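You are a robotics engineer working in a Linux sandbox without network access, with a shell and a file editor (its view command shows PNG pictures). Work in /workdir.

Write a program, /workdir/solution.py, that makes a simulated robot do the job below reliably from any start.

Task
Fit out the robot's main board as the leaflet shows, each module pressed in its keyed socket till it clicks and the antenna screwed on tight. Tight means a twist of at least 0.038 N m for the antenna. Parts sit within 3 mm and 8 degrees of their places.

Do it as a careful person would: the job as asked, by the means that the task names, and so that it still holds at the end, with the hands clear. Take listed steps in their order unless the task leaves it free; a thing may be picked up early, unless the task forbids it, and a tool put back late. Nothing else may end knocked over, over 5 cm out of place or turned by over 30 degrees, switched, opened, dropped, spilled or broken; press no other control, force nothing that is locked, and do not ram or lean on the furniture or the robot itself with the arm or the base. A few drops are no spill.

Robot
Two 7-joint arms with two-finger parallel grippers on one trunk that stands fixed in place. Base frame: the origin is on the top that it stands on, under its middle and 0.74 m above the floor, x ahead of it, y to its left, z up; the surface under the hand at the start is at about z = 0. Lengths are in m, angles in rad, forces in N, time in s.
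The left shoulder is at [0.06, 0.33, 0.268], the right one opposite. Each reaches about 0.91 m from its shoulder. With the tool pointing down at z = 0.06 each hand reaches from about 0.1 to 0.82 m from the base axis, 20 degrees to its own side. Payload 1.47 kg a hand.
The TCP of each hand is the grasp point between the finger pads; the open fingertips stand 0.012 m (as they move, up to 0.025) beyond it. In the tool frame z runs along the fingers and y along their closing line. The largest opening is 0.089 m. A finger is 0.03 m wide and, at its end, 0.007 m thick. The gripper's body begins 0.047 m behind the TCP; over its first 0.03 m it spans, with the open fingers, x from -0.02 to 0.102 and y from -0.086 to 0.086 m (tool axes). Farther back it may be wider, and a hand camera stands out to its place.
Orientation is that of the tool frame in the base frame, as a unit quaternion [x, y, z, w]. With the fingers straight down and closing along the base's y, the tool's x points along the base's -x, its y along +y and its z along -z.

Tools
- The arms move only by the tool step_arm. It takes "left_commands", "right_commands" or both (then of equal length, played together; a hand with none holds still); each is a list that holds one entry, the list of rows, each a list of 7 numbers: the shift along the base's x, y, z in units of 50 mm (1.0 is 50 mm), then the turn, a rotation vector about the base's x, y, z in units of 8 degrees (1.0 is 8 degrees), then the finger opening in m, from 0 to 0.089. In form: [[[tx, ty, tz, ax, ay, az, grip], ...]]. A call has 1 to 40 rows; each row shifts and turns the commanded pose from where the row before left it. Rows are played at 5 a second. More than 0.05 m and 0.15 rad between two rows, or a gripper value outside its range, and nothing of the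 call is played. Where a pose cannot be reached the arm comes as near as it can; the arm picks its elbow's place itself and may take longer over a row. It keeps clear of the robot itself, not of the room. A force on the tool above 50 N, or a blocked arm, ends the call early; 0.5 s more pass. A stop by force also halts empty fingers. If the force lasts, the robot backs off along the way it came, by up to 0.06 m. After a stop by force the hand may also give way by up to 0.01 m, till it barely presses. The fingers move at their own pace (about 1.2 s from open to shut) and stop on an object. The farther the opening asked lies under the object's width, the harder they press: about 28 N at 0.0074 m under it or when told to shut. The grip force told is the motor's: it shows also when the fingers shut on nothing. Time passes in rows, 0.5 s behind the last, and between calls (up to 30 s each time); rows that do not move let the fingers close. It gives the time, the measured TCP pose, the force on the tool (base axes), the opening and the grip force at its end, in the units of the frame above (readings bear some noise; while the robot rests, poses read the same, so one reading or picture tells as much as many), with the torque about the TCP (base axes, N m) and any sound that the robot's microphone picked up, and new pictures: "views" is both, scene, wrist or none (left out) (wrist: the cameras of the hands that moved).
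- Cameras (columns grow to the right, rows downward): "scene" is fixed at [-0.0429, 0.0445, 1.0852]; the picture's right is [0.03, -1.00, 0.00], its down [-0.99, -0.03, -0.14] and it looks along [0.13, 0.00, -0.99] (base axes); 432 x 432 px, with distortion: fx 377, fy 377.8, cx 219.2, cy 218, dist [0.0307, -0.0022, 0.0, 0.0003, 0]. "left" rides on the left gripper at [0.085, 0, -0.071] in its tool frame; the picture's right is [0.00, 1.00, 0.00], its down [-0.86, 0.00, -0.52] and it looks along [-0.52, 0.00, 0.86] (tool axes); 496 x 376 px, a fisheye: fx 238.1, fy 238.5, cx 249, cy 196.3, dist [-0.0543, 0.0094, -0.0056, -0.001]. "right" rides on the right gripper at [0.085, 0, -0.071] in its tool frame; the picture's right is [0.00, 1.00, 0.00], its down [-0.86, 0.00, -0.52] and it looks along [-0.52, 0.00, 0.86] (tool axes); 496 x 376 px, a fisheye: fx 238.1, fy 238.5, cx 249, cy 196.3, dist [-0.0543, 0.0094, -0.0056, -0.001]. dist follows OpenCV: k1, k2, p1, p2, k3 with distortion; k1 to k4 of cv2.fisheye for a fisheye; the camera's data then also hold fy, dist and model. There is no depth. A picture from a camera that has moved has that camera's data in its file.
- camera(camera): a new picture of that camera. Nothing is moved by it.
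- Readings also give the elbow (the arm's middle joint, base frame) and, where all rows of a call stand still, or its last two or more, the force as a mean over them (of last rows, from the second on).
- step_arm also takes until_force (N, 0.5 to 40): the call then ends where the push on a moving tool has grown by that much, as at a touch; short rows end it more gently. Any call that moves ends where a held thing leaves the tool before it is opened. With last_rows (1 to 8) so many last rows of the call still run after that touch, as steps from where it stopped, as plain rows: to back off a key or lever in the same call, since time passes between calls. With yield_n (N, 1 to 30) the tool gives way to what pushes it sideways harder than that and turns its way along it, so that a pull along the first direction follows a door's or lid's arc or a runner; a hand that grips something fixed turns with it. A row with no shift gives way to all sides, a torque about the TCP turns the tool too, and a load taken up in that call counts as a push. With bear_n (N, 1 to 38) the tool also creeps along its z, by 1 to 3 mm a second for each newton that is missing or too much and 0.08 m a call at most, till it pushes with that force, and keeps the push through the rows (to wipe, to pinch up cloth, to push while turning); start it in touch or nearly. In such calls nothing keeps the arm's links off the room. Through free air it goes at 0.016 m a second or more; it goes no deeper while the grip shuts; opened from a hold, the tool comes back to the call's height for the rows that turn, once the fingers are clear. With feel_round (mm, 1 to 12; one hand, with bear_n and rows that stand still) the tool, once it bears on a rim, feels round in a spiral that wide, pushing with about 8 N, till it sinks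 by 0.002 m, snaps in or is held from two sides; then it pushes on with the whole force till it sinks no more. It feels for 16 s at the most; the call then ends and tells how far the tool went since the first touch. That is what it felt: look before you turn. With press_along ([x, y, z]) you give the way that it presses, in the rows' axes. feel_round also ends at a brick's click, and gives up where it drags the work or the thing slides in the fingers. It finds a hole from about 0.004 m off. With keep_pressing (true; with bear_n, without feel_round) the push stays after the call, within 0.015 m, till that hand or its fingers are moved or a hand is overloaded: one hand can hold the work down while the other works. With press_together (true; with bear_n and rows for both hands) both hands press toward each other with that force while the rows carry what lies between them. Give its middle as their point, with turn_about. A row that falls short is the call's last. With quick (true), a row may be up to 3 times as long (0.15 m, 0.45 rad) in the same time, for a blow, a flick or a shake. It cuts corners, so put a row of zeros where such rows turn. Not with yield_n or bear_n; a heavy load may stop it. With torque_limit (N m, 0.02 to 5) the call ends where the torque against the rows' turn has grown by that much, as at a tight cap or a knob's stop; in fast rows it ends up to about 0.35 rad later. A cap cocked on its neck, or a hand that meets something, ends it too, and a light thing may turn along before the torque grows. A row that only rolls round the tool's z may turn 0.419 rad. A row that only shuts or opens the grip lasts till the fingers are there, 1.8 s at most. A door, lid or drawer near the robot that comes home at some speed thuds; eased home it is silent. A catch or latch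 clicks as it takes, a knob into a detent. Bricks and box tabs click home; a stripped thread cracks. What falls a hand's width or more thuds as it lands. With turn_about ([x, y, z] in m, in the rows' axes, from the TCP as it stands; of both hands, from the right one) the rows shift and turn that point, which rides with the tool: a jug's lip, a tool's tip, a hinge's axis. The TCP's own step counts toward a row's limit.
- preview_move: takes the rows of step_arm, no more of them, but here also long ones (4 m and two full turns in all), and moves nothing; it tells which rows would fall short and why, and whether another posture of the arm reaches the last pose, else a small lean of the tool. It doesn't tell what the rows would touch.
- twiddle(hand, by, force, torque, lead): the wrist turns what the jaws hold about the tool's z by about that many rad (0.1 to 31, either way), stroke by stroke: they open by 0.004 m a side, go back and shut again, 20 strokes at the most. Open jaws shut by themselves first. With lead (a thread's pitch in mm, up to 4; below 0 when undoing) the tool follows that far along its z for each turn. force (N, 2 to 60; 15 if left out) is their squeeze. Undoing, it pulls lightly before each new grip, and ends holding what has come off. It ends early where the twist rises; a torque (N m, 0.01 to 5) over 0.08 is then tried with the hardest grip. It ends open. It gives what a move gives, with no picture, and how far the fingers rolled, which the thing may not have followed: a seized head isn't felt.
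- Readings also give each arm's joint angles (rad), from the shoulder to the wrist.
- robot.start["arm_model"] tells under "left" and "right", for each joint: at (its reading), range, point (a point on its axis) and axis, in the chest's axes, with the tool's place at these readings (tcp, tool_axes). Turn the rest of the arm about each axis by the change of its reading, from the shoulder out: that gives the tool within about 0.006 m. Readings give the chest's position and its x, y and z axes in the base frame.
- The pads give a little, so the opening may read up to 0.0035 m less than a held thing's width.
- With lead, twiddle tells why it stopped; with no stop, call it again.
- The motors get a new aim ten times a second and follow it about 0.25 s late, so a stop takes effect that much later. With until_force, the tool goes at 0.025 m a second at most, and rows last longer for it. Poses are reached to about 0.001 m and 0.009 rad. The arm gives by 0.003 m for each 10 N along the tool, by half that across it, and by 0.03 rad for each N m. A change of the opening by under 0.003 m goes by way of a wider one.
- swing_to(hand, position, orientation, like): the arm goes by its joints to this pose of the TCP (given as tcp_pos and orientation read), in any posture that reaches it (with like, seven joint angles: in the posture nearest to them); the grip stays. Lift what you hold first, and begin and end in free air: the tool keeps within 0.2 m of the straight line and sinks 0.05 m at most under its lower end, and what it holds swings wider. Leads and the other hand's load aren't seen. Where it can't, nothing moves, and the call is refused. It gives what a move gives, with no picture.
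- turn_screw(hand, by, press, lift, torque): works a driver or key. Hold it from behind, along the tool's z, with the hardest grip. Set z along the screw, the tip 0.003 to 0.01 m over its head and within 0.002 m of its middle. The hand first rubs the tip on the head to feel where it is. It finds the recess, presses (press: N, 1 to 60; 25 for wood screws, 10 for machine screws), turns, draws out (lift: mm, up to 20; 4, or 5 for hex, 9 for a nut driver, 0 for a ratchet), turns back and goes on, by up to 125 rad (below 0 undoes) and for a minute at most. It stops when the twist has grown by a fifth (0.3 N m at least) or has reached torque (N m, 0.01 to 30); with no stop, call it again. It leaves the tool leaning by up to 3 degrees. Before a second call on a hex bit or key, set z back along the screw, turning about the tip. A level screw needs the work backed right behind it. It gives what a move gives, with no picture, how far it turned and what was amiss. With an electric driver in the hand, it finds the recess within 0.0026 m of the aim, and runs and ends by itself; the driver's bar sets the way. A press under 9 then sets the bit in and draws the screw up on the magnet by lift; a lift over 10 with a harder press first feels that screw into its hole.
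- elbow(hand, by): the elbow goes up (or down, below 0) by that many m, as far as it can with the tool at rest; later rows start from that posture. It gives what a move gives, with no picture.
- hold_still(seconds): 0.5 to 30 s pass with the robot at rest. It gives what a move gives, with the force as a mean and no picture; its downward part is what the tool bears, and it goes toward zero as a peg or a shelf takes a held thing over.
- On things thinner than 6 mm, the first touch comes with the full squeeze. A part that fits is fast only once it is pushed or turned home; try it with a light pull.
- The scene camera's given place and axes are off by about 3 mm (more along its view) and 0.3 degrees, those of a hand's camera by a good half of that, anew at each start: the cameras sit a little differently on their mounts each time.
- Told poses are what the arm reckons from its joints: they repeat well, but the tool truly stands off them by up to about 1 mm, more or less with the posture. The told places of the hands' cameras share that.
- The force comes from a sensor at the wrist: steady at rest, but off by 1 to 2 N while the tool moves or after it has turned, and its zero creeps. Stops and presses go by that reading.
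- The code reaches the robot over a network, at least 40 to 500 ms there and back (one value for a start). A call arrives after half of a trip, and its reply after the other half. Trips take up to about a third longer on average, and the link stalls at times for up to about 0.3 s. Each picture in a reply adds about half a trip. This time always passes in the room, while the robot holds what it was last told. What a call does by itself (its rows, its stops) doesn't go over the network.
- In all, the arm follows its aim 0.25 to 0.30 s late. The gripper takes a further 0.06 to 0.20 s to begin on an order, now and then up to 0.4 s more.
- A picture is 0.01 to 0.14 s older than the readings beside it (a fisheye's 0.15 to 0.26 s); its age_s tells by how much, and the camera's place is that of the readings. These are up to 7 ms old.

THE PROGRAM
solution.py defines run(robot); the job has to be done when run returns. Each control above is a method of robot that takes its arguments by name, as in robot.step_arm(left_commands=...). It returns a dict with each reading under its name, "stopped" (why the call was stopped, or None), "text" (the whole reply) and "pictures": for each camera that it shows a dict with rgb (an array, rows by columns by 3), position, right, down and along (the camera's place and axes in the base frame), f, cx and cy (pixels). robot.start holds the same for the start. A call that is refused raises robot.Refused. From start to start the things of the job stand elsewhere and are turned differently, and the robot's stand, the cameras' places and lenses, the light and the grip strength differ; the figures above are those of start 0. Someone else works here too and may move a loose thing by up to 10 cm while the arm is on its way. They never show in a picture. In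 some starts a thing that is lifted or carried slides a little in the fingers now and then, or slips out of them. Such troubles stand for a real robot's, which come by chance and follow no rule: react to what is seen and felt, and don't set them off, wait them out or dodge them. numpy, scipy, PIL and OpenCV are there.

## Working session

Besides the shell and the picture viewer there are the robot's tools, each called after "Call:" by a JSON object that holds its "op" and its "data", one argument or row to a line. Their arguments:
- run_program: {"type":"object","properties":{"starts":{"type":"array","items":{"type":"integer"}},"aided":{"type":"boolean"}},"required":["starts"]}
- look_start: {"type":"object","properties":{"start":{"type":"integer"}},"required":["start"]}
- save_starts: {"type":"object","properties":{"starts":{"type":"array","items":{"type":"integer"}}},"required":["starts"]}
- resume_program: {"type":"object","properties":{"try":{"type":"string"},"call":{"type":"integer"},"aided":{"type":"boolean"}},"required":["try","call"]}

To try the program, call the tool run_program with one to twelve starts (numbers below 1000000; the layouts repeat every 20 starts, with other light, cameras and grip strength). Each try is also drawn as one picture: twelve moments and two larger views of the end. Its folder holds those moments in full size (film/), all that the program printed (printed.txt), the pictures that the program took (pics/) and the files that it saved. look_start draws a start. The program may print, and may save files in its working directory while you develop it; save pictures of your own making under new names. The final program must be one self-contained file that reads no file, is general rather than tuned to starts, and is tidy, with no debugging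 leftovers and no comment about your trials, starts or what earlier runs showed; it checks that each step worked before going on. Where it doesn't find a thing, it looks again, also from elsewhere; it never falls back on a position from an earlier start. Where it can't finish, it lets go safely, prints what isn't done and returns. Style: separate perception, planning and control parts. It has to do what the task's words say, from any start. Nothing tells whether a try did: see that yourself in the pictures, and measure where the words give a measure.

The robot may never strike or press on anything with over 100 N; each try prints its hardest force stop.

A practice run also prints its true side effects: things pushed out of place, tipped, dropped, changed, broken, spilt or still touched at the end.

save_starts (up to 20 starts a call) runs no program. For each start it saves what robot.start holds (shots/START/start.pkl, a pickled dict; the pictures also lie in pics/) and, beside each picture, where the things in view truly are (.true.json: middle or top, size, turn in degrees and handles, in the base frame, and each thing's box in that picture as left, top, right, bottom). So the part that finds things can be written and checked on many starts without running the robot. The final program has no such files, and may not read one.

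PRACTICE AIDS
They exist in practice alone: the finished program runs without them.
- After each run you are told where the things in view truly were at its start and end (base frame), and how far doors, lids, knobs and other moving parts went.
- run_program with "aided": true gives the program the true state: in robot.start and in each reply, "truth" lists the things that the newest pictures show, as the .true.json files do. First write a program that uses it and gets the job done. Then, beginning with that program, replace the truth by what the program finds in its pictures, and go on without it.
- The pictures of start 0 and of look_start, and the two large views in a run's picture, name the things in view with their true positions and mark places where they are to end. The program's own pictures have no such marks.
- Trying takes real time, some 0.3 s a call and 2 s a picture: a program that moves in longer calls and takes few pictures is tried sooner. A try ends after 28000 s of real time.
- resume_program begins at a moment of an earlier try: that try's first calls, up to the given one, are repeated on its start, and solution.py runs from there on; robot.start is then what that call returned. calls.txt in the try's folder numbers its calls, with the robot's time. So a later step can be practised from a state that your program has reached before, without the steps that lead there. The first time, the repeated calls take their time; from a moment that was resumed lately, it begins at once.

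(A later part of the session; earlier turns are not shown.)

```bash
cd /workdir && cat src/70_arm.py src/78_scout.py
```

```text
# ======================================================================================
# Control: one arm
# ======================================================================================

class Setback(Exception):
    """A step did not work as planned; whoever asked for it may try another way."""


class Blocked(Setback):
    """An arm or its fingers were stopped on their way."""


class GiveUp(Exception):
    """The job cannot be finished."""


@dataclass
class Hold:
    """A part in the fingers. A `doubtful` one is to be put down and looked at anew."""
    part: Part
    grasp: Grasp
    doubtful: bool = False


def rows_along(start, poses, opening):
    return [[*((b.p - a.p) / 0.05), *(rotation_vector(b.R @ a.R.T) / (8 * DEG)), opening]
            for a, b in zip([start] + poses, poses)]


class Arm:
    """One arm: its state as last read, and its plain moves."""

    def __init__(self, robot, name):
        start = robot.start
        self.robot, self.name = robot, name
        self.kinematics = Kinematics(start['arm_model'][name],
                                     Pose(np.array(start['chest axes']).T, start['chest position']))
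        self.opening = WIDEST_OPENING
        self.biases, self.mount_errors = [], []
        self.held = self.view = None
        self.clicks = 0
        self.read(start)

    def read(self, reply):
        """Take in a reply. The camera's place is steadier than the TCP reading, so it leads."""
        self.reply = reply #DEV
        self.clicks += 'snap' in reply['text']
        self.joints = np.array(reply[f'{self.name}_joint angles'])
        self.width = reply[f'{self.name}_gripper_width']
        self.tool = Pose.from_reading(reply[f'{self.name}_tcp_pos'], reply[f'{self.name}_orientation'])
        picture = reply.get('pictures', {}).get(self.name)
        if picture:
            if len(self.mount_errors) < 7 and self.width > WIDEST_OPENING - 2 * MM or not self.mount_errors:
                self.mount_errors.append(mount_error(View(picture, self.width)))
            self.view = View(picture, self.width, np.median(self.mount_errors, axis=0))
            self.biases.append(self.view.tool.p - self.tool.p)
            self.tool = self.view.tool
        else:
            self.tool = self.tool.shifted(np.mean(self.biases, axis=0))
        if self.held:
            self.held.part.pose = self.tool @ self.held.grasp.tool.inverse
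        return reply

    @property
    def body(self):
        """The hand with what it holds, in the tool frame."""
        if self.held:
            return hand_body(self.width) + self.held.part.kind.body.placed(self.held.grasp.tool.inverse)
        return hand_body(self.opening)

    @property
    def empty(self):
        """Whether the fingers have shut farther than the held part would let them."""
        return self.width < max(self.held.grasp.grip.width - 6 * MM, 2.5 * MM)

    @property
    def parked(self):
        return norm(self.tool.p - self.kinematics.parking_place) < 0.01

    @property
    def twist(self):
        return self.kinematics.twist(self.joints)

    def commands(self, rows):
        return {f'{self.name}_commands': [[[float(value) for value in row] for row in rows]]}

    def rest(self, count):
        return [[0] * 6 + [self.opening]] * count

    def step(self, rows, look=False, **options):
        reply = self.read(self.robot.step_arm(**self.commands(rows), views='wrist' if look else 'none', **options))
        self.check_hold()
        return reply

    def check_hold(self):
        if self.held and self.empty:
            raise Setback(f'the {self.held.part.kind.name} has slipped out of the fingers')

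    def set_opening(self, opening):
        self.opening = opening
        self.step(self.rest(2))

    def look(self):
        self.step(self.rest(1), look=True)
        return self.view

    def preview(self, poses):
        return self.robot.preview_move(**self.commands(rows_along(self.tool, poses, self.opening)))['text']

    def has_posture(self, tool):
        """Ask the robot whether it reaches a pose at all, clear of its own body."""
        return 'no clear posture' not in self.preview([tool])

    def can_follow(self, poses):
        """Ask the robot whether it reaches every pose of a path, clear of its own body."""
        stride = max(2, math.ceil(len(poses) / 39))
        try:
            return 'fall short' not in self.preview(poses[::-stride][::-1])
        except self.robot.Refused:
            return False

    def follow(self, legs, look=False):
        """Move along straight legs, resting at each corner; with `look`, end with a picture."""
        rows, here = self.rest(not self.held and abs(self.opening - self.width) > 4 * MM), self.tool
        for leg in legs:
            rows += rows_along(here, leg, self.opening) + self.rest(1)
            here = leg[-1]
        rows += self.rest(look or not rows)
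        for first in range(0, len(rows), 40):
            reply = self.step(rows[first:first + 40], look and first + 40 >= len(rows))
            if reply['stopped'] or 'out of reach' in reply['text']:
                raise Blocked(f"the {self.name} arm was stopped on its way ({reply['stopped'] or 'out of reach'})")

    def back_off(self, path):
        """After a stop on a path: go back along it a little, and keep away from the pose that lay ahead."""
        reached = int(np.argmin([norm(pose.p - self.tool.p) + 0.1 * pose.angle_to(self.tool) for pose in path]))
        self.kinematics.barred = self.kinematics.barred[-2:] + path[:reached + 2][-1:]
        self.follow([self.kinematics.line(self.tool, path[max(reached - 1, 0)], shift=0.012)])

    def slide(self, shift, look=False):
        """A short straight move at an easy pace."""
        self.follow([self.kinematics.line(self.tool, self.tool.shifted(shift), shift=0.012)], look)

    def creep(self, legs, force, look=False):
        """Go along (end pose, step length) legs, but stop at a touch. Returns whether there was one."""
        poses = []
        for goal, shift in legs:
            poses += self.kinematics.line((poses or [self.tool])[-1], goal, shift=shift)
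        rows = rows_along(self.tool, poses, self.opening) + self.rest(2 * look)
        return any(self.step(rows[first:first + 40], look and first + 40 >= len(rows), until_force=force)['stopped']
                   for first in range(0, len(rows), 40))

    def feel(self, force, spiral):
        """Bear down and feel round for a hole; once in it, press with that force. Returns whether it found one."""
        found = bool(self.step(self.rest(3), bear_n=force, press_along=[0, 0, -1], feel_round=spiral)['stopped'])
        if not found:
            self.relax()
        return found

    def push(self, force):
        """Push straight down up to that force."""
        if not self.creep([(self.tool.shifted(-Z * (4 + 0.6 * force) * MM), MM)], force):
            self.relax()

    def relax(self):
        """Under a load the commanded pose lies beyond the true one; a stop by force brings it back."""
        self.creep([(self.tool.shifted(Z * 4 * MM), 0.5 * MM)], 2)

    def raise_elbow(self):
        self.read(self.robot.elbow(hand=self.name, by=0.3))
        self.check_hold()

    def swing(self, goal, posture):
        """Go by the joints to a pose, in that posture. Returns whether the robot did so."""
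        try:
            self.read(self.robot.swing_to(hand=self.name, position=(goal.p - np.mean(self.biases, axis=0)).tolist(),
                                          orientation=goal.quaternion.tolist(), like=posture.tolist()))
        except self.robot.Refused:
            return False
        self.check_hold()
        return True
# ======================================================================================
# Control: looking for things
# ======================================================================================

CLOSE, MIDDLING, WIDE, HIGH = 0.12, 0.18, 0.26, 0.42
SURE_LEAD, MOST_CLUTTER = 350, 0.2


class Scout:
    """Takes the pictures that the world is built from, and keeps it up to date."""

    def __init__(self, rig):
        self.rig, self.world = rig, rig.world
        self.trails = []

    def views_of_places(self, places, distance, earlier=()):
        views = [self.rig.look_at(np.asarray(place, float), distance, earlier) for place in places]
        return [view for view in views if view]

    def views_around(self, spot, distance, count):
        views = []
        for _ in range(count):
            views += self.views_of_places([spot], distance, views)
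        return views

    def find_furniture(self):
        """Find the bench and the leaflet from high up."""
        world, (left, right) = self.world, self.rig.arms
        self.rig.rise()
        views = [left.view, right.view]
        for x in (0.35, 0.5, 0.2):
            views += filter(None, [self.rig.look_at(np.array([x, y, 0]), HIGH, arms=[arm])
                                   for y, arm in ((-0.2, right), (0.0, right), (0.2, left))])
            world.bench = world.bench or find_bench(world, views)
            world.leaflet = world.leaflet or find_leaflet(world, views)
            if world.bench and world.leaflet:
                world.parts.append(Part(ANTENNA, world.bench @ Pose(p=ANTENNA_PIN)))
                return
        raise GiveUp('the main board and the leaflet were not found')

    def sweep(self, lengths, widths, distance):
        """Pictures along the bench, in its frame, beginning on the side of the arm that is out."""
        places = [self.world.bench(np.array([x, y, 0])) for i, x in enumerate(lengths) for y in widths[::(-1) ** i]]
        free = COARSE_MAP[Obstacles(self.world.robot_blocks()).distances(COARSE_MAP).min(axis=0) > 0.06]
        places = [free[np.argmin(np.linalg.norm(free - place, axis=1))] for place in places]
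        hand = (self.rig.at_hand or self.rig.arms[0]).tool.p
        return self.views_of_places(places[::1 if norm(places[0] - hand) < norm(places[-1] - hand) else -1], distance)

    def survey(self):
        """Look over the bench and all round it."""
        views = self.sweep((-0.34, -0.12, 0.12, 0.34), (-0.15, 0.15), WIDE)
        self.world.table = find_table(self.world, views)
        self.take_in(views)
        self.world.bench = track_bench(self.world, views_of(self.world.bench.p, views, 4), self.world.bench.p, 0.12)

    def take_in(self, views):
        """Find missing parts in the views, and look closer at what else stands out in them."""
        leads = find_parts(self.world, views)
        if self.world.missing():
            leads = find_parts(self.world, views)
        for spot in leads[:5]:
            if self.world.missing() and Obstacles(self.world.part_blocks()).distances(spot).min() > 0.006:
                find_parts(self.world, self.views_around(spot, 0.15, 3))

    def search(self, thorough):
        """Look for missing parts: where they were last, then round the bench, then farther out."""
        while self.trails and self.world.missing():
            self.take_in(self.views_around(self.trails.pop(), MIDDLING + 0.03, 3))
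        self.trails = []
        sweeps = [((-0.42, -0.22, 0.0, 0.22, 0.42), (-0.22, 0.0, 0.2), WIDE - 0.03),
                  ((-0.6, -0.45, -0.3, -0.15, 0.0, 0.15, 0.3, 0.45, 0.6), (-0.32, -0.12, 0.1, 0.3), MIDDLING)]
        for sweep in sweeps[:1 + thorough]:
            if self.world.missing():
                views = self.sweep(*sweep)
                self.world.table = find_table(self.world, views)
                self.take_in(views)

    def lose(self, part, last_seen=None):
        self.world.parts.remove(part)
        self.trails.append((part.middle if last_seen is None else last_seen) * (1, 1, 0) + 0.015 * Z)

    def notice(self, view, but=None):
        """Mark the loose parts that a view shows to be gone from their places. Returns whether there are any."""
        for part in self.world.loose():
            if part is not but and part.false_alarms < 2 and norm(part.middle - view.camera.p) < 0.3:
                part.suspect |= shows_gone(self.world, part, view)
        return any(part.suspect for part in self.world.loose() if part is not but)

    def examine(self, part):
        """Look at a part from several sides till its pose is beyond doubt. If it is gone, it is given up as lost."""
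        world, views, misses, before = self.world, [], 0, part.middle
        for _ in range(6):
            view = self.rig.look_at(part.middle, CLOSE, views, part)
            if view is None:
                break
            views.append(view)
            if len(views) < 2:
                continue
            fit, part.lead = fit_part(world, part.kind, part.middle, views[-3:], [part], part.pose)
            gone = [shows_gone(world, replace(part, pose=fit.pose), view, [part]) for view in views[-3:]]
            trace('examine', part.kind.name, 'q %.1f lead %.0f' % (fit.quality, part.lead), gone, compare(part.kind, fit.pose)) #DEV
            snapshot('examine', world, part, views, fit) #DEV
            if fit.quality < GOOD_FIT or any(gone):
                misses, views = misses + 1, views[-1:]
                if misses == 2:
                    self.lose(part)
                    return False
                continue
            part.pose, part.views, part.doubt = fit.pose, views[-3:], 0.5 * MM
            if part.lead > SURE_LEAD or part.kind is ANTENNA:
                break
        if not self.stands_out(part):
            self.lose(part)
            world.hazards += part.blocks
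            return False
        part.false_alarms += part.suspect and norm(part.middle - before) < 3 * MM
        part.suspect = False
        for view in views[-2:]:
            self.notice(view, part)
        return True

    def stands_out(self, part):
        """Whether what was taken for a part is a thing of its own, and not a corner of something larger."""
        if clutter(self.world, part, part.views) > MOST_CLUTTER:
            find_parts(self.world, part.views)
        return clutter(self.world, part, part.views) <= MOST_CLUTTER

    def sharpen_neighbours(self, part):
        """The close views of a part also tell better where its neighbours are."""
        for other in self.world.loose():
            if other.doubt > MM and not other.suspect and norm(other.middle - part.middle) < 0.09:
                views = views_of(other.middle, part.views, 3, self.world.things([other]))
                if len(views) > 1:
                    fit, _ = fit_part(self.world, other.kind, other.middle, views, [other], other.pose)
                    if fit.quality > GOOD_FIT + 0.5:
                        other.pose, other.doubt = fit.pose, 0.8 * MM
```

```bash
cd /workdir && grep -n "def \|^class " src/75_rig.py src/50_motion_planning.py src/10_geometry.py; sed -n '/^class Obstacles/,$p' src/10_geometry.py; sed -n '/def admits/,/def park/p' src/75_rig.py | head -60; cat build.py | head -60; cat e5.py
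```

```text
src/75_rig.py:5:class Rig:
src/75_rig.py:8:    def __init__(self, robot):
src/75_rig.py:12:    def other(self, arm):
src/75_rig.py:15:    def arm_with(self, kinematics):
src/75_rig.py:19:    def at_hand(self):
src/75_rig.py:23:    def obstacles(self, arm):
src/75_rig.py:29:    def router(self, arm, goal):
src/75_rig.py:36:    def route(self, arm, goal, then=()):
src/75_rig.py:44:    def drive(self, arm, route, look=False):
src/75_rig.py:52:    def swing(self, arm, goals):
src/75_rig.py:58:    def untwist(self, arm):
src/75_rig.py:69:    def go(self, arm, goal, look=False, then=()):
src/75_rig.py:85:    def park(self, arm):
src/75_rig.py:95:    def travel(self, arm, goal, look=False, then=()):
src/75_rig.py:100:    def prepare(self, arm, opening):
src/75_rig.py:106:    def admits(self, kinematics, access):
src/75_rig.py:118:    def approach(self, arm, access):
src/75_rig.py:124:    def rise(self):
src/75_rig.py:130:    def look_at(self, target, distance, earlier=(), part=None, arms=None):
src/50_motion_planning.py:11:class Kinematics:
src/50_motion_planning.py:14:    def __init__(self, model, chest):
src/50_motion_planning.py:29:    def forward(self, joints):
src/50_motion_planning.py:38:    def azimuth(self, point):
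src/50_motion_planning.py:41:    def radius(self, points):
src/50_motion_planning.py:44:    def solve(self, joints, goal, free=slice(None), rounds=6):
src/50_motion_planning.py:57:    def ease(self, joints):
src/50_motion_planning.py:62:    def posture(self, tool):
src/50_motion_planning.py:76:    def twist(self, joints):
src/50_motion_planning.py:81:    def strain(self, tool, obstacles):
src/50_motion_planning.py:88:    def follow(self, joints, poses):
src/50_motion_planning.py:101:    def forearm(self, joints):
src/50_motion_planning.py:106:    def blocks(self, joints):
src/50_motion_planning.py:113:    def parking_pose(self, tool):
src/50_motion_planning.py:118:    def line(self, start, goal, joints=None, shift=ROW_SHIFT):
src/50_motion_planning.py:133:class Route:
src/50_motion_planning.py:140:    def poses(self):
src/50_motion_planning.py:144:def lifted(pose, height):
src/50_motion_planning.py:148:def upright(pose):
src/50_motion_planning.py:152:class Router:
src/50_motion_planning.py:156:    def __init__(self, kinematics, joints, start, goal, body, obstacles, allowed):
src/50_motion_planning.py:162:    def clear(self, pose):
src/50_motion_planning.py:166:    def extended(self, route, stops):
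src/50_motion_planning.py:180:    def doorsteps(self, end):
src/50_motion_planning.py:182:        def room(pose):
src/50_motion_planning.py:190:    def arches(self, out, into):
src/50_motion_planning.py:203:    def wanderings(self, exits, entries):
src/50_motion_planning.py:219:    def attempts(self):
src/50_motion_planning.py:227:    def routes(self, then):
src/50_motion_planning.py:233:    def can_swing(self, posture):
src/50_motion_planning.py:242:def camera_places():
src/50_motion_planning.py:252:def plan_views(kinematics, tool, body, target, distance, cameras, obstacles, screens):
src/10_geometry.py:11:def norm(v):
src/10_geometry.py:15:def unit(v):
src/10_geometry.py:20:def wrap(angle):
src/10_geometry.py:24:def rotation(vector):
src/10_geometry.py:28:def rotation_vector(R):
src/10_geometry.py:36:def swing(a, b):
src/10_geometry.py:44:def angle_between(a, b):
src/10_geometry.py:48:class Pose:
src/10_geometry.py:51:    def __init__(self, R=None, p=(0, 0, 0)):
src/10_geometry.py:56:    def flat(x, y, yaw, z=0.0):
src/10_geometry.py:60:    def from_reading(position, quaternion):
src/10_geometry.py:64:    def __call__(self, points):
src/10_geometry.py:67:    def __matmul__(self, other):
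src/10_geometry.py:71:    def inverse(self):
src/10_geometry.py:75:    def yaw(self):
src/10_geometry.py:79:    def quaternion(self):
src/10_geometry.py:83:    def shifted(self, shift):
src/10_geometry.py:86:    def turned(self, vector, about):
src/10_geometry.py:90:    def angle_to(self, other):
src/10_geometry.py:97:def tool_rotation(yaw, lean=(0, 0, 0)):
src/10_geometry.py:102:def yaw_and_lean(R):
src/10_geometry.py:107:class Block:
src/10_geometry.py:110:    def __init__(self, pose, half, rounding=0.0):
src/10_geometry.py:114:    def between(low, high, rounding=0.0):
src/10_geometry.py:119:    def rod(a, b, radius):
src/10_geometry.py:124:    def placed(self, pose):
src/10_geometry.py:128:class Obstacles:
src/10_geometry.py:131:    def __init__(self, blocks):
src/10_geometry.py:138:    def distances(self, points, which=slice(None)):
src/10_geometry.py:147:class Body:
src/10_geometry.py:150:    def __init__(self, groups):
src/10_geometry.py:157:    def box(low, high, spacing, radius=0.0):
src/10_geometry.py:165:    def __add__(self, other):
src/10_geometry.py:168:    def placed(self, pose):
src/10_geometry.py:171:    def clearance(self, obstacles, pose=Pose(), enough=0.05, hopeless=-np.inf):
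src/10_geometry.py:183:    def clears(self, obstacles, pose, gap):
class Obstacles:
    """Many blocks, stacked so that distances to all of them come at once."""

    def __init__(self, blocks):
        self.blocks = list(blocks)
        self.R = np.array([block.pose.R for block in self.blocks])
        self.p = np.array([block.pose.p for block in self.blocks])[:, None]
        self.half = np.array([block.half for block in self.blocks])[:, None]
        self.rounding = np.array([block.rounding for block in self.blocks])[:, None]

    def distances(self, points, which=slice(None)):
        """Signed distances, by block and point."""
        over = np.abs((np.reshape(points, (-1, 3)) - self.p[which]) @ self.R[which]) - self.half[which]
        rounding = self.rounding[which]
        x, y, z = over[..., 0] + rounding, over[..., 1] + rounding, over[..., 2]
        side = np.hypot(np.maximum(x, 0), np.maximum(y, 0)) + np.minimum(np.maximum(x, y), 0) - rounding
        return np.hypot(np.maximum(side, 0), np.maximum(z, 0)) + np.minimum(np.maximum(side, z), 0)


class Body:
    """A moving body in collision checks: groups of small spheres, each (centres, radius)."""

    def __init__(self, groups):
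        self.groups = [(np.reshape(points, (-1, 3)), radius) for points, radius in groups]
        self.middles = np.array([points.mean(axis=0) for points, _ in self.groups])
        self.reaches = np.array([np.linalg.norm(points - middle, axis=1).max() + radius
                                 for (points, radius), middle in zip(self.groups, self.middles)])

    @staticmethod
    def box(low, high, spacing, radius=0.0):
        """Spheres on the surface of a box given in mm."""
        low, high = np.array(low, float) + radius, np.array(high, float) - radius
        axes = [np.linspace(a, b, math.ceil(abs(b - a) / spacing) + 1) for a, b in zip(low, high)]
        points = np.array(list(itertools.product(*axes)))
        outer = (np.isclose(points, low) | np.isclose(points, high)).any(axis=1)
        return Body([(points[outer] * MM, radius * MM)])

    def __add__(self, other):
        return Body(self.groups + other.groups)

    def placed(self, pose):
        return Body([(pose(points), radius) for points, radius in self.groups])

    def clearance(self, obstacles, pose=Pose(), enough=0.05, hopeless=-np.inf):
        """The smallest gap to any obstacle, capped at `enough`. Gives up once it is under `hopeless`."""
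        bounds = obstacles.distances(pose(self.middles)) - self.reaches
        gap = enough
        for group in np.argsort(bounds.min(axis=0)):
            near = np.flatnonzero(bounds[:, group] < gap)
            if not len(near) or gap < hopeless:
                break
            points, radius = self.groups[group]
            gap = min(gap, float(obstacles.distances(pose(points), near).min()) - radius)
        return gap

    def clears(self, obstacles, pose, gap):
        return self.clearance(obstacles, pose, gap, gap) >= gap
    def admits(self, kinematics, access):
        """Close to a shoulder the robot keeps a distance of its own, which depends on how far the fingers
        stand open: ask it whether the hand may go there."""
        arm = self.arm_with(kinematics)
        if not crowding(self.world, access.tool, WIDEST_OPENING):
            return True
        self.park(self.other(arm))
        if abs(arm.width - access.opening) > 2 * MM:
            self.prepare(arm, access.opening)
            arm.set_opening(access.opening)
        return all(map(arm.has_posture, (access.tool, access.outside)))

    def approach(self, arm, access):
        """Go to just outside of an access, and take a picture there. Returns False if there is no route."""
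        if not arm.held:
            self.prepare(arm, access.opening)
        return self.travel(arm, access.outside, look=True, then=arm.kinematics.line(access.outside, access.tool))

    def rise(self):
        """Lift both hands above the leaflet, wherever it stands."""
        for arm in self.arms:
            goal = arm.tool.shifted(Z * max(0.0, LEAFLET_HEIGHT + 0.05 - arm.tool.p[2]))
            arm.follow([arm.kinematics.line(arm.tool, goal)], look=True)

    def look_at(self, target, distance, earlier=(), part=None, arms=None):
        """Take a picture of a point, from another side than the earlier views. None if no arm can."""
        blocks = self.world.blocks([part]) if self.world.leaflet else self.world.robot_blocks()
        screens = Obstacles(itertools.compress(blocks, Obstacles(blocks).distances(target)[:, 0] > 0))
        options = []
        for arm in arms or self.arms:
            poses = plan_views(arm.kinematics, arm.tool, arm.body, target, distance,
                               [view.camera.p for view in earlier], self.world.obstacles(arm.kinematics), screens)
            options += [(cost + 1.5 * arm.parked, pose, arm) for cost, pose in itertools.islice(poses, 4)]
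        for _, pose, arm in sorted(options, key=lambda option: option[0]):
            if self.travel(arm, pose, look=True):
                return arm.view
        return None
"""build.py -> core.py (dev import); build.py dev -> also solution.py with tracing; build.py final -> clean solution.py"""
import glob,sys
src='\n\n'.join(open(f).read().rstrip('\n')+'\n' for f in sorted(glob.glob('/workdir/src/*.py')))
dev="import os; os.environ['OPENBLAS_NUM_THREADS']='1'\n"+src+open('/workdir/devwrap.py').read()
clean=''.join(l for l in src.splitlines(True) if not l.rstrip().endswith('#DEV'))
open('/workdir/core.py','w').write(dev); open('/workdir/clean.py','w').write(clean)
compile(clean,'clean','exec')
if 'dev' in sys.argv: open('/workdir/solution.py','w').write(dev)
if 'final' in sys.argv: open('/workdir/solution.py','w').write(clean)
print(clean.count('\n'),'lines')
if 'exp' in sys.argv:
    open('/workdir/solution.py','w').write(dev+open(sys.argv[2]).read()); open('/workdir/resume.txt','w').write('/workdir/runs/'+sys.argv[3])
if 'resume' in sys.argv:
    open('/workdir/solution.py','w').write(dev); open('/workdir/resume.txt','w').write('/workdir/runs/'+sys.argv[2])
def plain_run(robot):
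    job = Job(robot); n = len(job.world.seated())
    adv = job.advance
    Dev.cap = Dev.t + 400 if False else Dev.cap
    try:
        for _ in range(25):
            trace('ROUND')
            try: job.advance()
            except Setback as s: trace('SETBACK', s); print(s); job.recover()
            if len(job.world.seated()) > n: break
    finally: pass
```

```bash
cd /workdir && cat devwrap.py; sed -n '1,105p' src/75_rig.py; grep -n "" runs/045_start141/calls.txt | sed -n '1,3p'; awk 'NR>330 && NR<420' runs/045_start141/calls.txt | cut -c1-110 | head -5
```

```text
# ---------------------------------------------------------------- development only
import os, sys, time, pickle, traceback, types
np.set_printoptions(precision=4, suppress=True, linewidth=250, legacy='1.25')
class Dev: calls = 0; t = 0.0; truth = {}; last = []; out = None; t0 = time.time(); pic = 0; cap = 2000
def trace(*a):
    def f(x):
        if isinstance(x, float): return '%.3g' % x
        if isinstance(x, list): return '[' + ' '.join(f(y) for y in x) + ']'
        return str(x)
    print('%4d %6.1f ' % (Dev.calls, Dev.t) + ' '.join(f(x) for x in a), file=Dev.out or sys.stdout, flush=True)
def offset(a, b, shape, axes=np.eye(3)):
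    return '(mm %.1f %.1f %.1f deg %.1f %.1f %.1f)' % (*((b(shape.middle) - a(shape.middle)) @ axes / MM), *(rotation_vector(b.R @ a.R.T) @ axes / DEG))
def compare(kind, pose):
    m = pose(kind.shape.middle); s = 'at %.3f %.3f %.3f tilt %.0f' % (*m, angle_between(pose.R[:, 2], Z) / DEG)
    T = [t for t in Dev.last if t['name'] == kind.name and norm(m - t['centre']) < 0.03] or [t for t in Dev.truth.values() if t['name'] == kind.name]
    if not T: return s
    t = min(T, key=lambda t: norm(m - t['centre']))
    return s + ' TRUE-EST(%.1f %.1f %.1f tilt %s yaw %.1f)' % (*((t['centre'] - m) / MM), t['tilt'], wrap(t['yaw'] * DEG - pose.yaw) / DEG)
def truth_of(arm): return 'F %s T %s' % (arm.reply.get(arm.name + '_mean force', arm.reply[arm.name + '_ft_force']), arm.reply[arm.name + '_torque'])
class Proxy:
    def __init__(s, robot): s.r = robot; s.start = robot.start; s.Refused = robot.Refused; s.note(robot.start)
    def note(s, d):
        Dev.t = d.get('time_s', Dev.t)
        if d.get('truth') and d.get('pictures'):
            Dev.last = d['truth']
            for t in d['truth']: Dev.truth[(t['name'], tuple(np.round(t['centre'], 2)))] = t
    def __getattr__(s, name):
        def call(**kw):
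            Dev.calls += 1
            if Dev.t > Dev.cap or time.time() - Dev.t0 > 1.5 * Dev.cap or os.path.exists('/workdir/STOP'): raise TimeoutError('dev cap')
            try: d = getattr(s.r, name)(**kw)
            except s.Refused as e: trace('  REFUSED', name, str(e)[:200]); raise
            s.note(d); hand = kw.get('hand') or ('left' if 'left_commands' in kw else 'right')
            extra = [l for l in d['text'].split('\n') if not re.match(r'(time_s|left_|right_|chest|views|pictures|truth|(left|right) joints allow|\s*$)', l)]
            extra = [l.split('; the commanded')[0].replace('the force on the tool changed by as much as was asked', 'force')[:230] for l in extra if 'pics/' not in l and 'every row is in reach' not in l]
            opts = {k: v for k, v in kw.items() if k in ('until_force', 'bear_n', 'feel_round', 'by', 'torque_limit')}
            if name != 'preview_move' or extra:
                rows = len(kw[hand + '_commands'][0]) if hand + '_commands' in kw else ''
                trace('   .', name, hand[0], rows, opts or '', np.round(np.array(d.get(hand + '_tcp_pos', [0])) * 1000, 1), 'w', d.get(hand + '_gripper_width'), 'PIC' * bool(d.get('pictures')), extra or '')
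            return d
        return call
def shared():
    S = {('kind', k.name): k for k in STEPS}; S.update({('grip', k.name, i): g for k in STEPS for i, g in enumerate(k.grips)})
    S.update({('class', n): c for n, c in globals().items() if isinstance(c, type) and c.__module__ == Pose.__module__}); return S
def save(obj, fn):
    ids = {id(v): k for k, v in shared().items()}
    class P(pickle.Pickler):
        def persistent_id(s, o):
            if isinstance(o, Proxy): return ('robot',)
            if isinstance(o, Lens): return ('lens', o.size, o.focal, o.centre, o.distortion)
            return ids.get(id(o))
        def reducer_override(s, o):
            if isinstance(o, View): return o.__reduce_ex__(4)[:2] + ({k: v for k, v in o.__dict__.items() if k not in ('rgb', 'cells')},)
            return NotImplemented
    with open(fn, 'wb') as f: P(f, 4).dump(obj)
def restore(fn, robot=None):
    S = shared()
    class U(pickle.Unpickler):
        def persistent_load(s, k): return robot if k == ('robot',) else lens_of(*k[1:]) if k[0] == 'lens' else S[k]
    out = U(open(fn, 'rb')).load()
    for w in [getattr(out[0], 'world', out[0])]:
        for p in getattr(w, 'parts', []): p.__dict__.setdefault('misses', [])
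        for k in getattr(w, 'arms', []): k.__dict__.setdefault('barred', [])
    return out
def checkpoint(job):
    if Dev.out:
        trace('ROUND', job.step and job.step.name, 'real %.0f cpu %.0f' % (time.time() - Dev.t0, time.process_time()))
        save((job, Dev.calls, Dev.truth), 'ck_%04d.pkl' % Dev.calls)
def snapshot(name, *things):
    if Dev.out: save(things, 'snap_%04d_%s.pkl' % (Dev.calls, name))
plain_run = run
def run(robot):
    global Job
    Dev.out = open('trace.txt', 'w'); proxy = Proxy(robot)
    if robot.start['time_s'] > 0.5:
        job, Dev.calls, Dev.truth = restore(open('/workdir/resume.txt').read().strip(), proxy)
        real = Job; Job = lambda robot: job; globals()['Job_'] = real
        _shared = shared
        globals()['shared'] = lambda: {**{k: v for k, v in _shared().items() if k != ('class', 'Job_')}, ('class', 'Job'): real}
    try: plain_run(proxy)
    except TimeoutError: print('DEV CAP')
    except Exception: traceback.print_exc(file=Dev.out); traceback.print_exc()
    print('sim %.0f real %.0f cpu %.0f calls %d' % (Dev.t, time.time() - Dev.t0, time.process_time(), Dev.calls))
# ======================================================================================
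# Control: moving about
# ======================================================================================

class Rig:
    """Both arms in the room. One works at a time, while the other waits aside."""

    def __init__(self, robot):
        self.arms = [Arm(robot, 'left'), Arm(robot, 'right')]
        self.world = World([arm.kinematics for arm in self.arms])

    def other(self, arm):
        return self.arms[arm is self.arms[0]]

    def arm_with(self, kinematics):
        return self.arms[self.world.arms.index(kinematics)]

    @property
    def at_hand(self):
        """The arm that is out at work, if there is one."""
        return next((arm for arm in self.arms if not arm.parked), None)

    def obstacles(self, arm):
        """What an arm has to keep clear of, with the other one as it stands."""
        other = self.other(arm)
        held = [arm.held.part] if arm.held else []
        return Obstacles(self.world.blocks(held) + other.kinematics.blocks(other.joints))

    def router(self, arm, goal):
        """What is carried may slip, so it stays over the table."""
        world = self.world
        margin = arm.held and min(0.1, world.inside(arm.tool.p), world.inside(goal.p)) - 0.02
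        return Router(arm.kinematics, arm.joints, arm.tool, goal, arm.body, self.obstacles(arm),
                      lambda place: not arm.held or world.inside(place) > margin)

    def route(self, arm, goal, then=()):
        """A clear route to the goal from which the arm can also go on through the poses `then`, or None."""
        for route in itertools.islice(self.router(arm, goal).routes(then), 5):
            poses = route.poses + list(then)
            if not poses or arm.can_follow(poses):
                return route
        return None

    def drive(self, arm, route, look=False):
        path = [arm.tool] + route.poses
        try:
            arm.follow(route.legs, look)
        except Blocked:
            arm.back_off(path)
            raise

    def swing(self, arm, goals):
        """Go by the joints to the plain posture for the first goal that allows it. Returns whether one did."""
        postures = ((goal, arm.kinematics.posture(goal)) for goal in goals)
        return any(posture is not None and self.router(arm, goal).can_swing(posture) and arm.swing(goal, posture)
                   for goal, posture in postures)

    def untwist(self, arm):
        """The elbow drifts aside over many moves: bring it back up, where there is room for that."""
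        for lift in (0.0, 0.07, 0.1)[:2 if arm.held else 3]:
            route = self.route(arm, arm.tool.shifted(lift * Z))
            if route and route.legs:
                self.drive(arm, route)
            if self.swing(arm, (arm.tool, upright(arm.tool))):
                return
        if arm.held or not self.swing(arm, [arm.kinematics.parking_pose(arm.tool)]):
            arm.raise_elbow()

    def go(self, arm, goal, look=False, then=()):
        far = norm(goal.p - arm.tool.p) > 0.03
        if far and arm.twist > 0.7:
            self.untwist(arm)
        route = self.route(arm, goal, then)
        if not route and arm.twist > 0.2:
            self.untwist(arm)
            route = self.route(arm, goal, then)
        if far and route and arm.kinematics.twist(route.joints) > 1.8:
            if self.swing(arm, [lifted(goal, height) for height in (0.18, 0.3)]):
                route = self.route(arm, goal, then)
        if route:
            self.drive(arm, route, look)
        trace('go', arm.name, goal.p, 'legs', route and [len(leg) for leg in route.legs], 'twist %.2f' % arm.twist) #DEV
        return bool(route)

    def park(self, arm):
        """Send an arm aside. Returns whether it is there."""
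        if not arm.parked:
            goal = arm.kinematics.parking_pose(arm.tool)
            if not self.go(arm, goal):
                self.swing(arm, [goal])
        if arm.parked and arm.twist > 0.4:
            self.swing(arm, [arm.tool])
        return arm.parked

    def travel(self, arm, goal, look=False, then=()):
        """Go to a tool pose by a clear route. Returns False if there is none."""
        self.park(self.other(arm))
        return self.go(arm, goal, look, then)

    def prepare(self, arm, opening):
        """Order the empty fingers to an opening, higher up if there is no room for it here."""
        if not hand_body(opening).clears(self.obstacles(arm), arm.tool, 4 * MM):
            self.travel(arm, arm.tool.shifted(0.06 * Z))
        arm.opening = opening

1:1 2.3 s step_arm
2:2 4.0 s step_arm
3:3 4.5 s preview_move
331 777.4 s preview_move
332 778.7 s step_arm
333 782.5 s step_arm
334 784.0 s step_arm
335 785.8 s step_arm
```

```bash
cd /workdir && cp -r src src_bak_1840 && sed -n '97,127p' src/10_geometry.py && sed -n '76,132p' src/50_motion_planning.py && grep -n "slip\|leav\|stopped" runs/045_start141/calls.txt | tail -5; tail -3 runs/045_start141/calls.txt; cat lp.py; python3 lp.py 045_start141 380 420 | head -30
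```

```text
def tool_rotation(yaw, lean=(0, 0, 0)):
    """The tool turned by yaw about the vertical, then leant by a level rotation vector."""
    return rotation(lean) @ rotation(Z * yaw) @ POINTING_DOWN


def yaw_and_lean(R):
    lean = swing(-Z, R[:, 2])
    return Pose(rotation(-lean) @ R @ POINTING_DOWN).yaw, lean


class Block:
    """An obstacle: a box whose edges along its z are rounded, up to a full cylinder."""

    def __init__(self, pose, half, rounding=0.0):
        self.pose, self.half, self.rounding = pose, np.asarray(half, float), rounding

    @staticmethod
    def between(low, high, rounding=0.0):
        low, high = np.array(low) * MM, np.array(high) * MM
        return Block(Pose(p=(low + high) / 2), (high - low) / 2, rounding * MM)

    @staticmethod
    def rod(a, b, radius):
        a, b = np.asarray(a, float), np.asarray(b, float)
        pose = Pose(rotation(swing(Z, unit(b - a))), (a + b) / 2)
        return Block(pose, (radius, radius, norm(b - a) / 2), radius)

    def placed(self, pose):
        return Block(pose @ self.pose, self.half, self.rounding)


    def twist(self, joints):
        """How far the joints have drifted from the plain, elbow-up posture."""
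        posture = self.posture(self.forward(joints)[0])
        return math.pi if posture is None else np.abs(joints - posture).max()

    def strain(self, tool, obstacles):
        """A cost for holding the tool there; infinite where the arm cannot, or its forearm is not clear."""
        joints = self.posture(tool)
        if joints is None or self.forearm(joints).clearance(obstacles) < 0.015:
            return math.inf
        return 0.4 * max(0.0, 2 - self.ease(joints))

    def follow(self, joints, poses):
        """The joints at each pose of a path, moved as little as can be, as the robot does."""
        trail, least = [], min(-0.6, self.ease(joints) - 0.1)
        for pose in poses:
            moved = self.solve(joints, pose)
            if moved is None or np.abs(moved - joints).max() > 0.7 or self.ease(moved) < least:
                return None
            if any(norm(pose.p - bar.p) < 0.025 and pose.angle_to(bar) < 10 * DEG for bar in self.barred):
                return None
            joints = moved
            trail.append(joints)
        return trail

    def forearm(self, joints):
        points = self.forward(joints)[1]
        wrist, elbow = points[5], points[3]
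        return Body([(wrist, 0.075), (np.linspace(wrist, elbow, 6), 0.06)])

    def blocks(self, joints):
        """The whole arm, as an obstacle to the other one."""
        tool, points, _ = self.forward(joints)
        shoulder, elbow, wrist = points[0], points[3], points[5]
        return [Block.rod(shoulder - 0.07 * Z, shoulder + 0.07 * Z, 0.115), Block.rod(shoulder, elbow, 0.11),
                Block.rod(elbow, wrist, 0.1), Block.rod(tool(-0.32 * Z), tool(0.03 * Z), 0.115)]

    def parking_pose(self, tool):
        """Out to the arm's own side, with the wrist rolled about as it is now."""
        roll = wrap(yaw_and_lean(tool.R)[0] - self.azimuth(tool.p) - math.pi)
        return Pose(tool_rotation(np.clip(roll, -2, 2) + self.outward + math.pi), self.parking_place)

    def line(self, start, goal, joints=None, shift=ROW_SHIFT):
        """Poses along a straight move. The tool turns the way that keeps the last joint in range."""
        (yaw, lean), (goal_yaw, goal_lean) = yaw_and_lean(start.R), yaw_and_lean(goal.R)
        turn = wrap(goal_yaw - yaw)
        final = None if joints is None else self.posture(goal)
        if final is not None:
            sense = np.sign(self.forward(joints)[2][6, 2])
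            wanted = (final[6] - joints[6]) * sense + self.azimuth(goal.p) - self.azimuth(start.p)
            turn += 2 * math.pi * round((wanted - turn) / (2 * math.pi))
        count = math.ceil(max(1, norm(goal.p - start.p) / shift, (abs(turn) + norm(goal_lean - lean)) / ROW_TURN))
        return [Pose(tool_rotation(yaw + t * turn, lean + t * (goal_lean - lean)), start.p + t * (goal.p - start.p))
                for t in np.arange(1, count + 1) / count]


@dataclass
535 1503.4 s preview_move
536 1508.0 s step_arm
537 1509.5 s swing_to
import sys,glob,json,numpy as np
from clean import *
run,a,b=sys.argv[1],int(sys.argv[2]),int(sys.argv[3])
for f in sorted(glob.glob('runs/%s/pics/*.json'%run),key=lambda f:int(f.split('/')[-1].split('_')[0])):
    n=int(f.split('/')[-1].split('_')[0])
    if a<=n<=b and 'scene' not in f and 'true' not in f:
        d=json.load(open(f)); T=Pose(np.array([d['right'],d['down'],d['along']]).T,d['position'])@CAMERA_MOUNT.inverse
        print(f.split('/')[-1][:-5],(T.p*1000).round(1).tolist(),'tilt %.0f yaw %.0f'%(tilt_of(T)/DEG,yaw_and_lean(T.R)[0]/DEG),end='; ')
380_right [501.6, -405.6, 74.5] tilt 60 yaw -90; 382_right [500.2, -405.4, 74.5] tilt 60 yaw -90; 385_right [499.9, -406.6, 74.5] tilt 60 yaw -91; 387_right [499.1, -424.6, 62.5] tilt 0 yaw -90; 389_right [489.9, -464.6, 42.2] tilt 0 yaw -150; 391_right [499.0, -376.4, 74.0] tilt 0 yaw 180; 392_right [498.8, -377.1, 43.6] tilt 0 yaw 180; 394_right [499.1, -377.0, 73.6] tilt 0 yaw 180; 396_right [305.2, -115.3, 102.9] tilt 0 yaw -0; 401_right [301.7, -113.3, 99.4] tilt 4 yaw 0; 403_right [275.7, -279.6, 69.0] tilt 20 yaw -30; 405_right [279.9, -238.3, 74.3] tilt 35 yaw -60; 407_right [237.7, -302.2, 72.8] tilt 35 yaw -120; 420_right [213.5, -129.4, 68.1] tilt 0 yaw 30; 
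```

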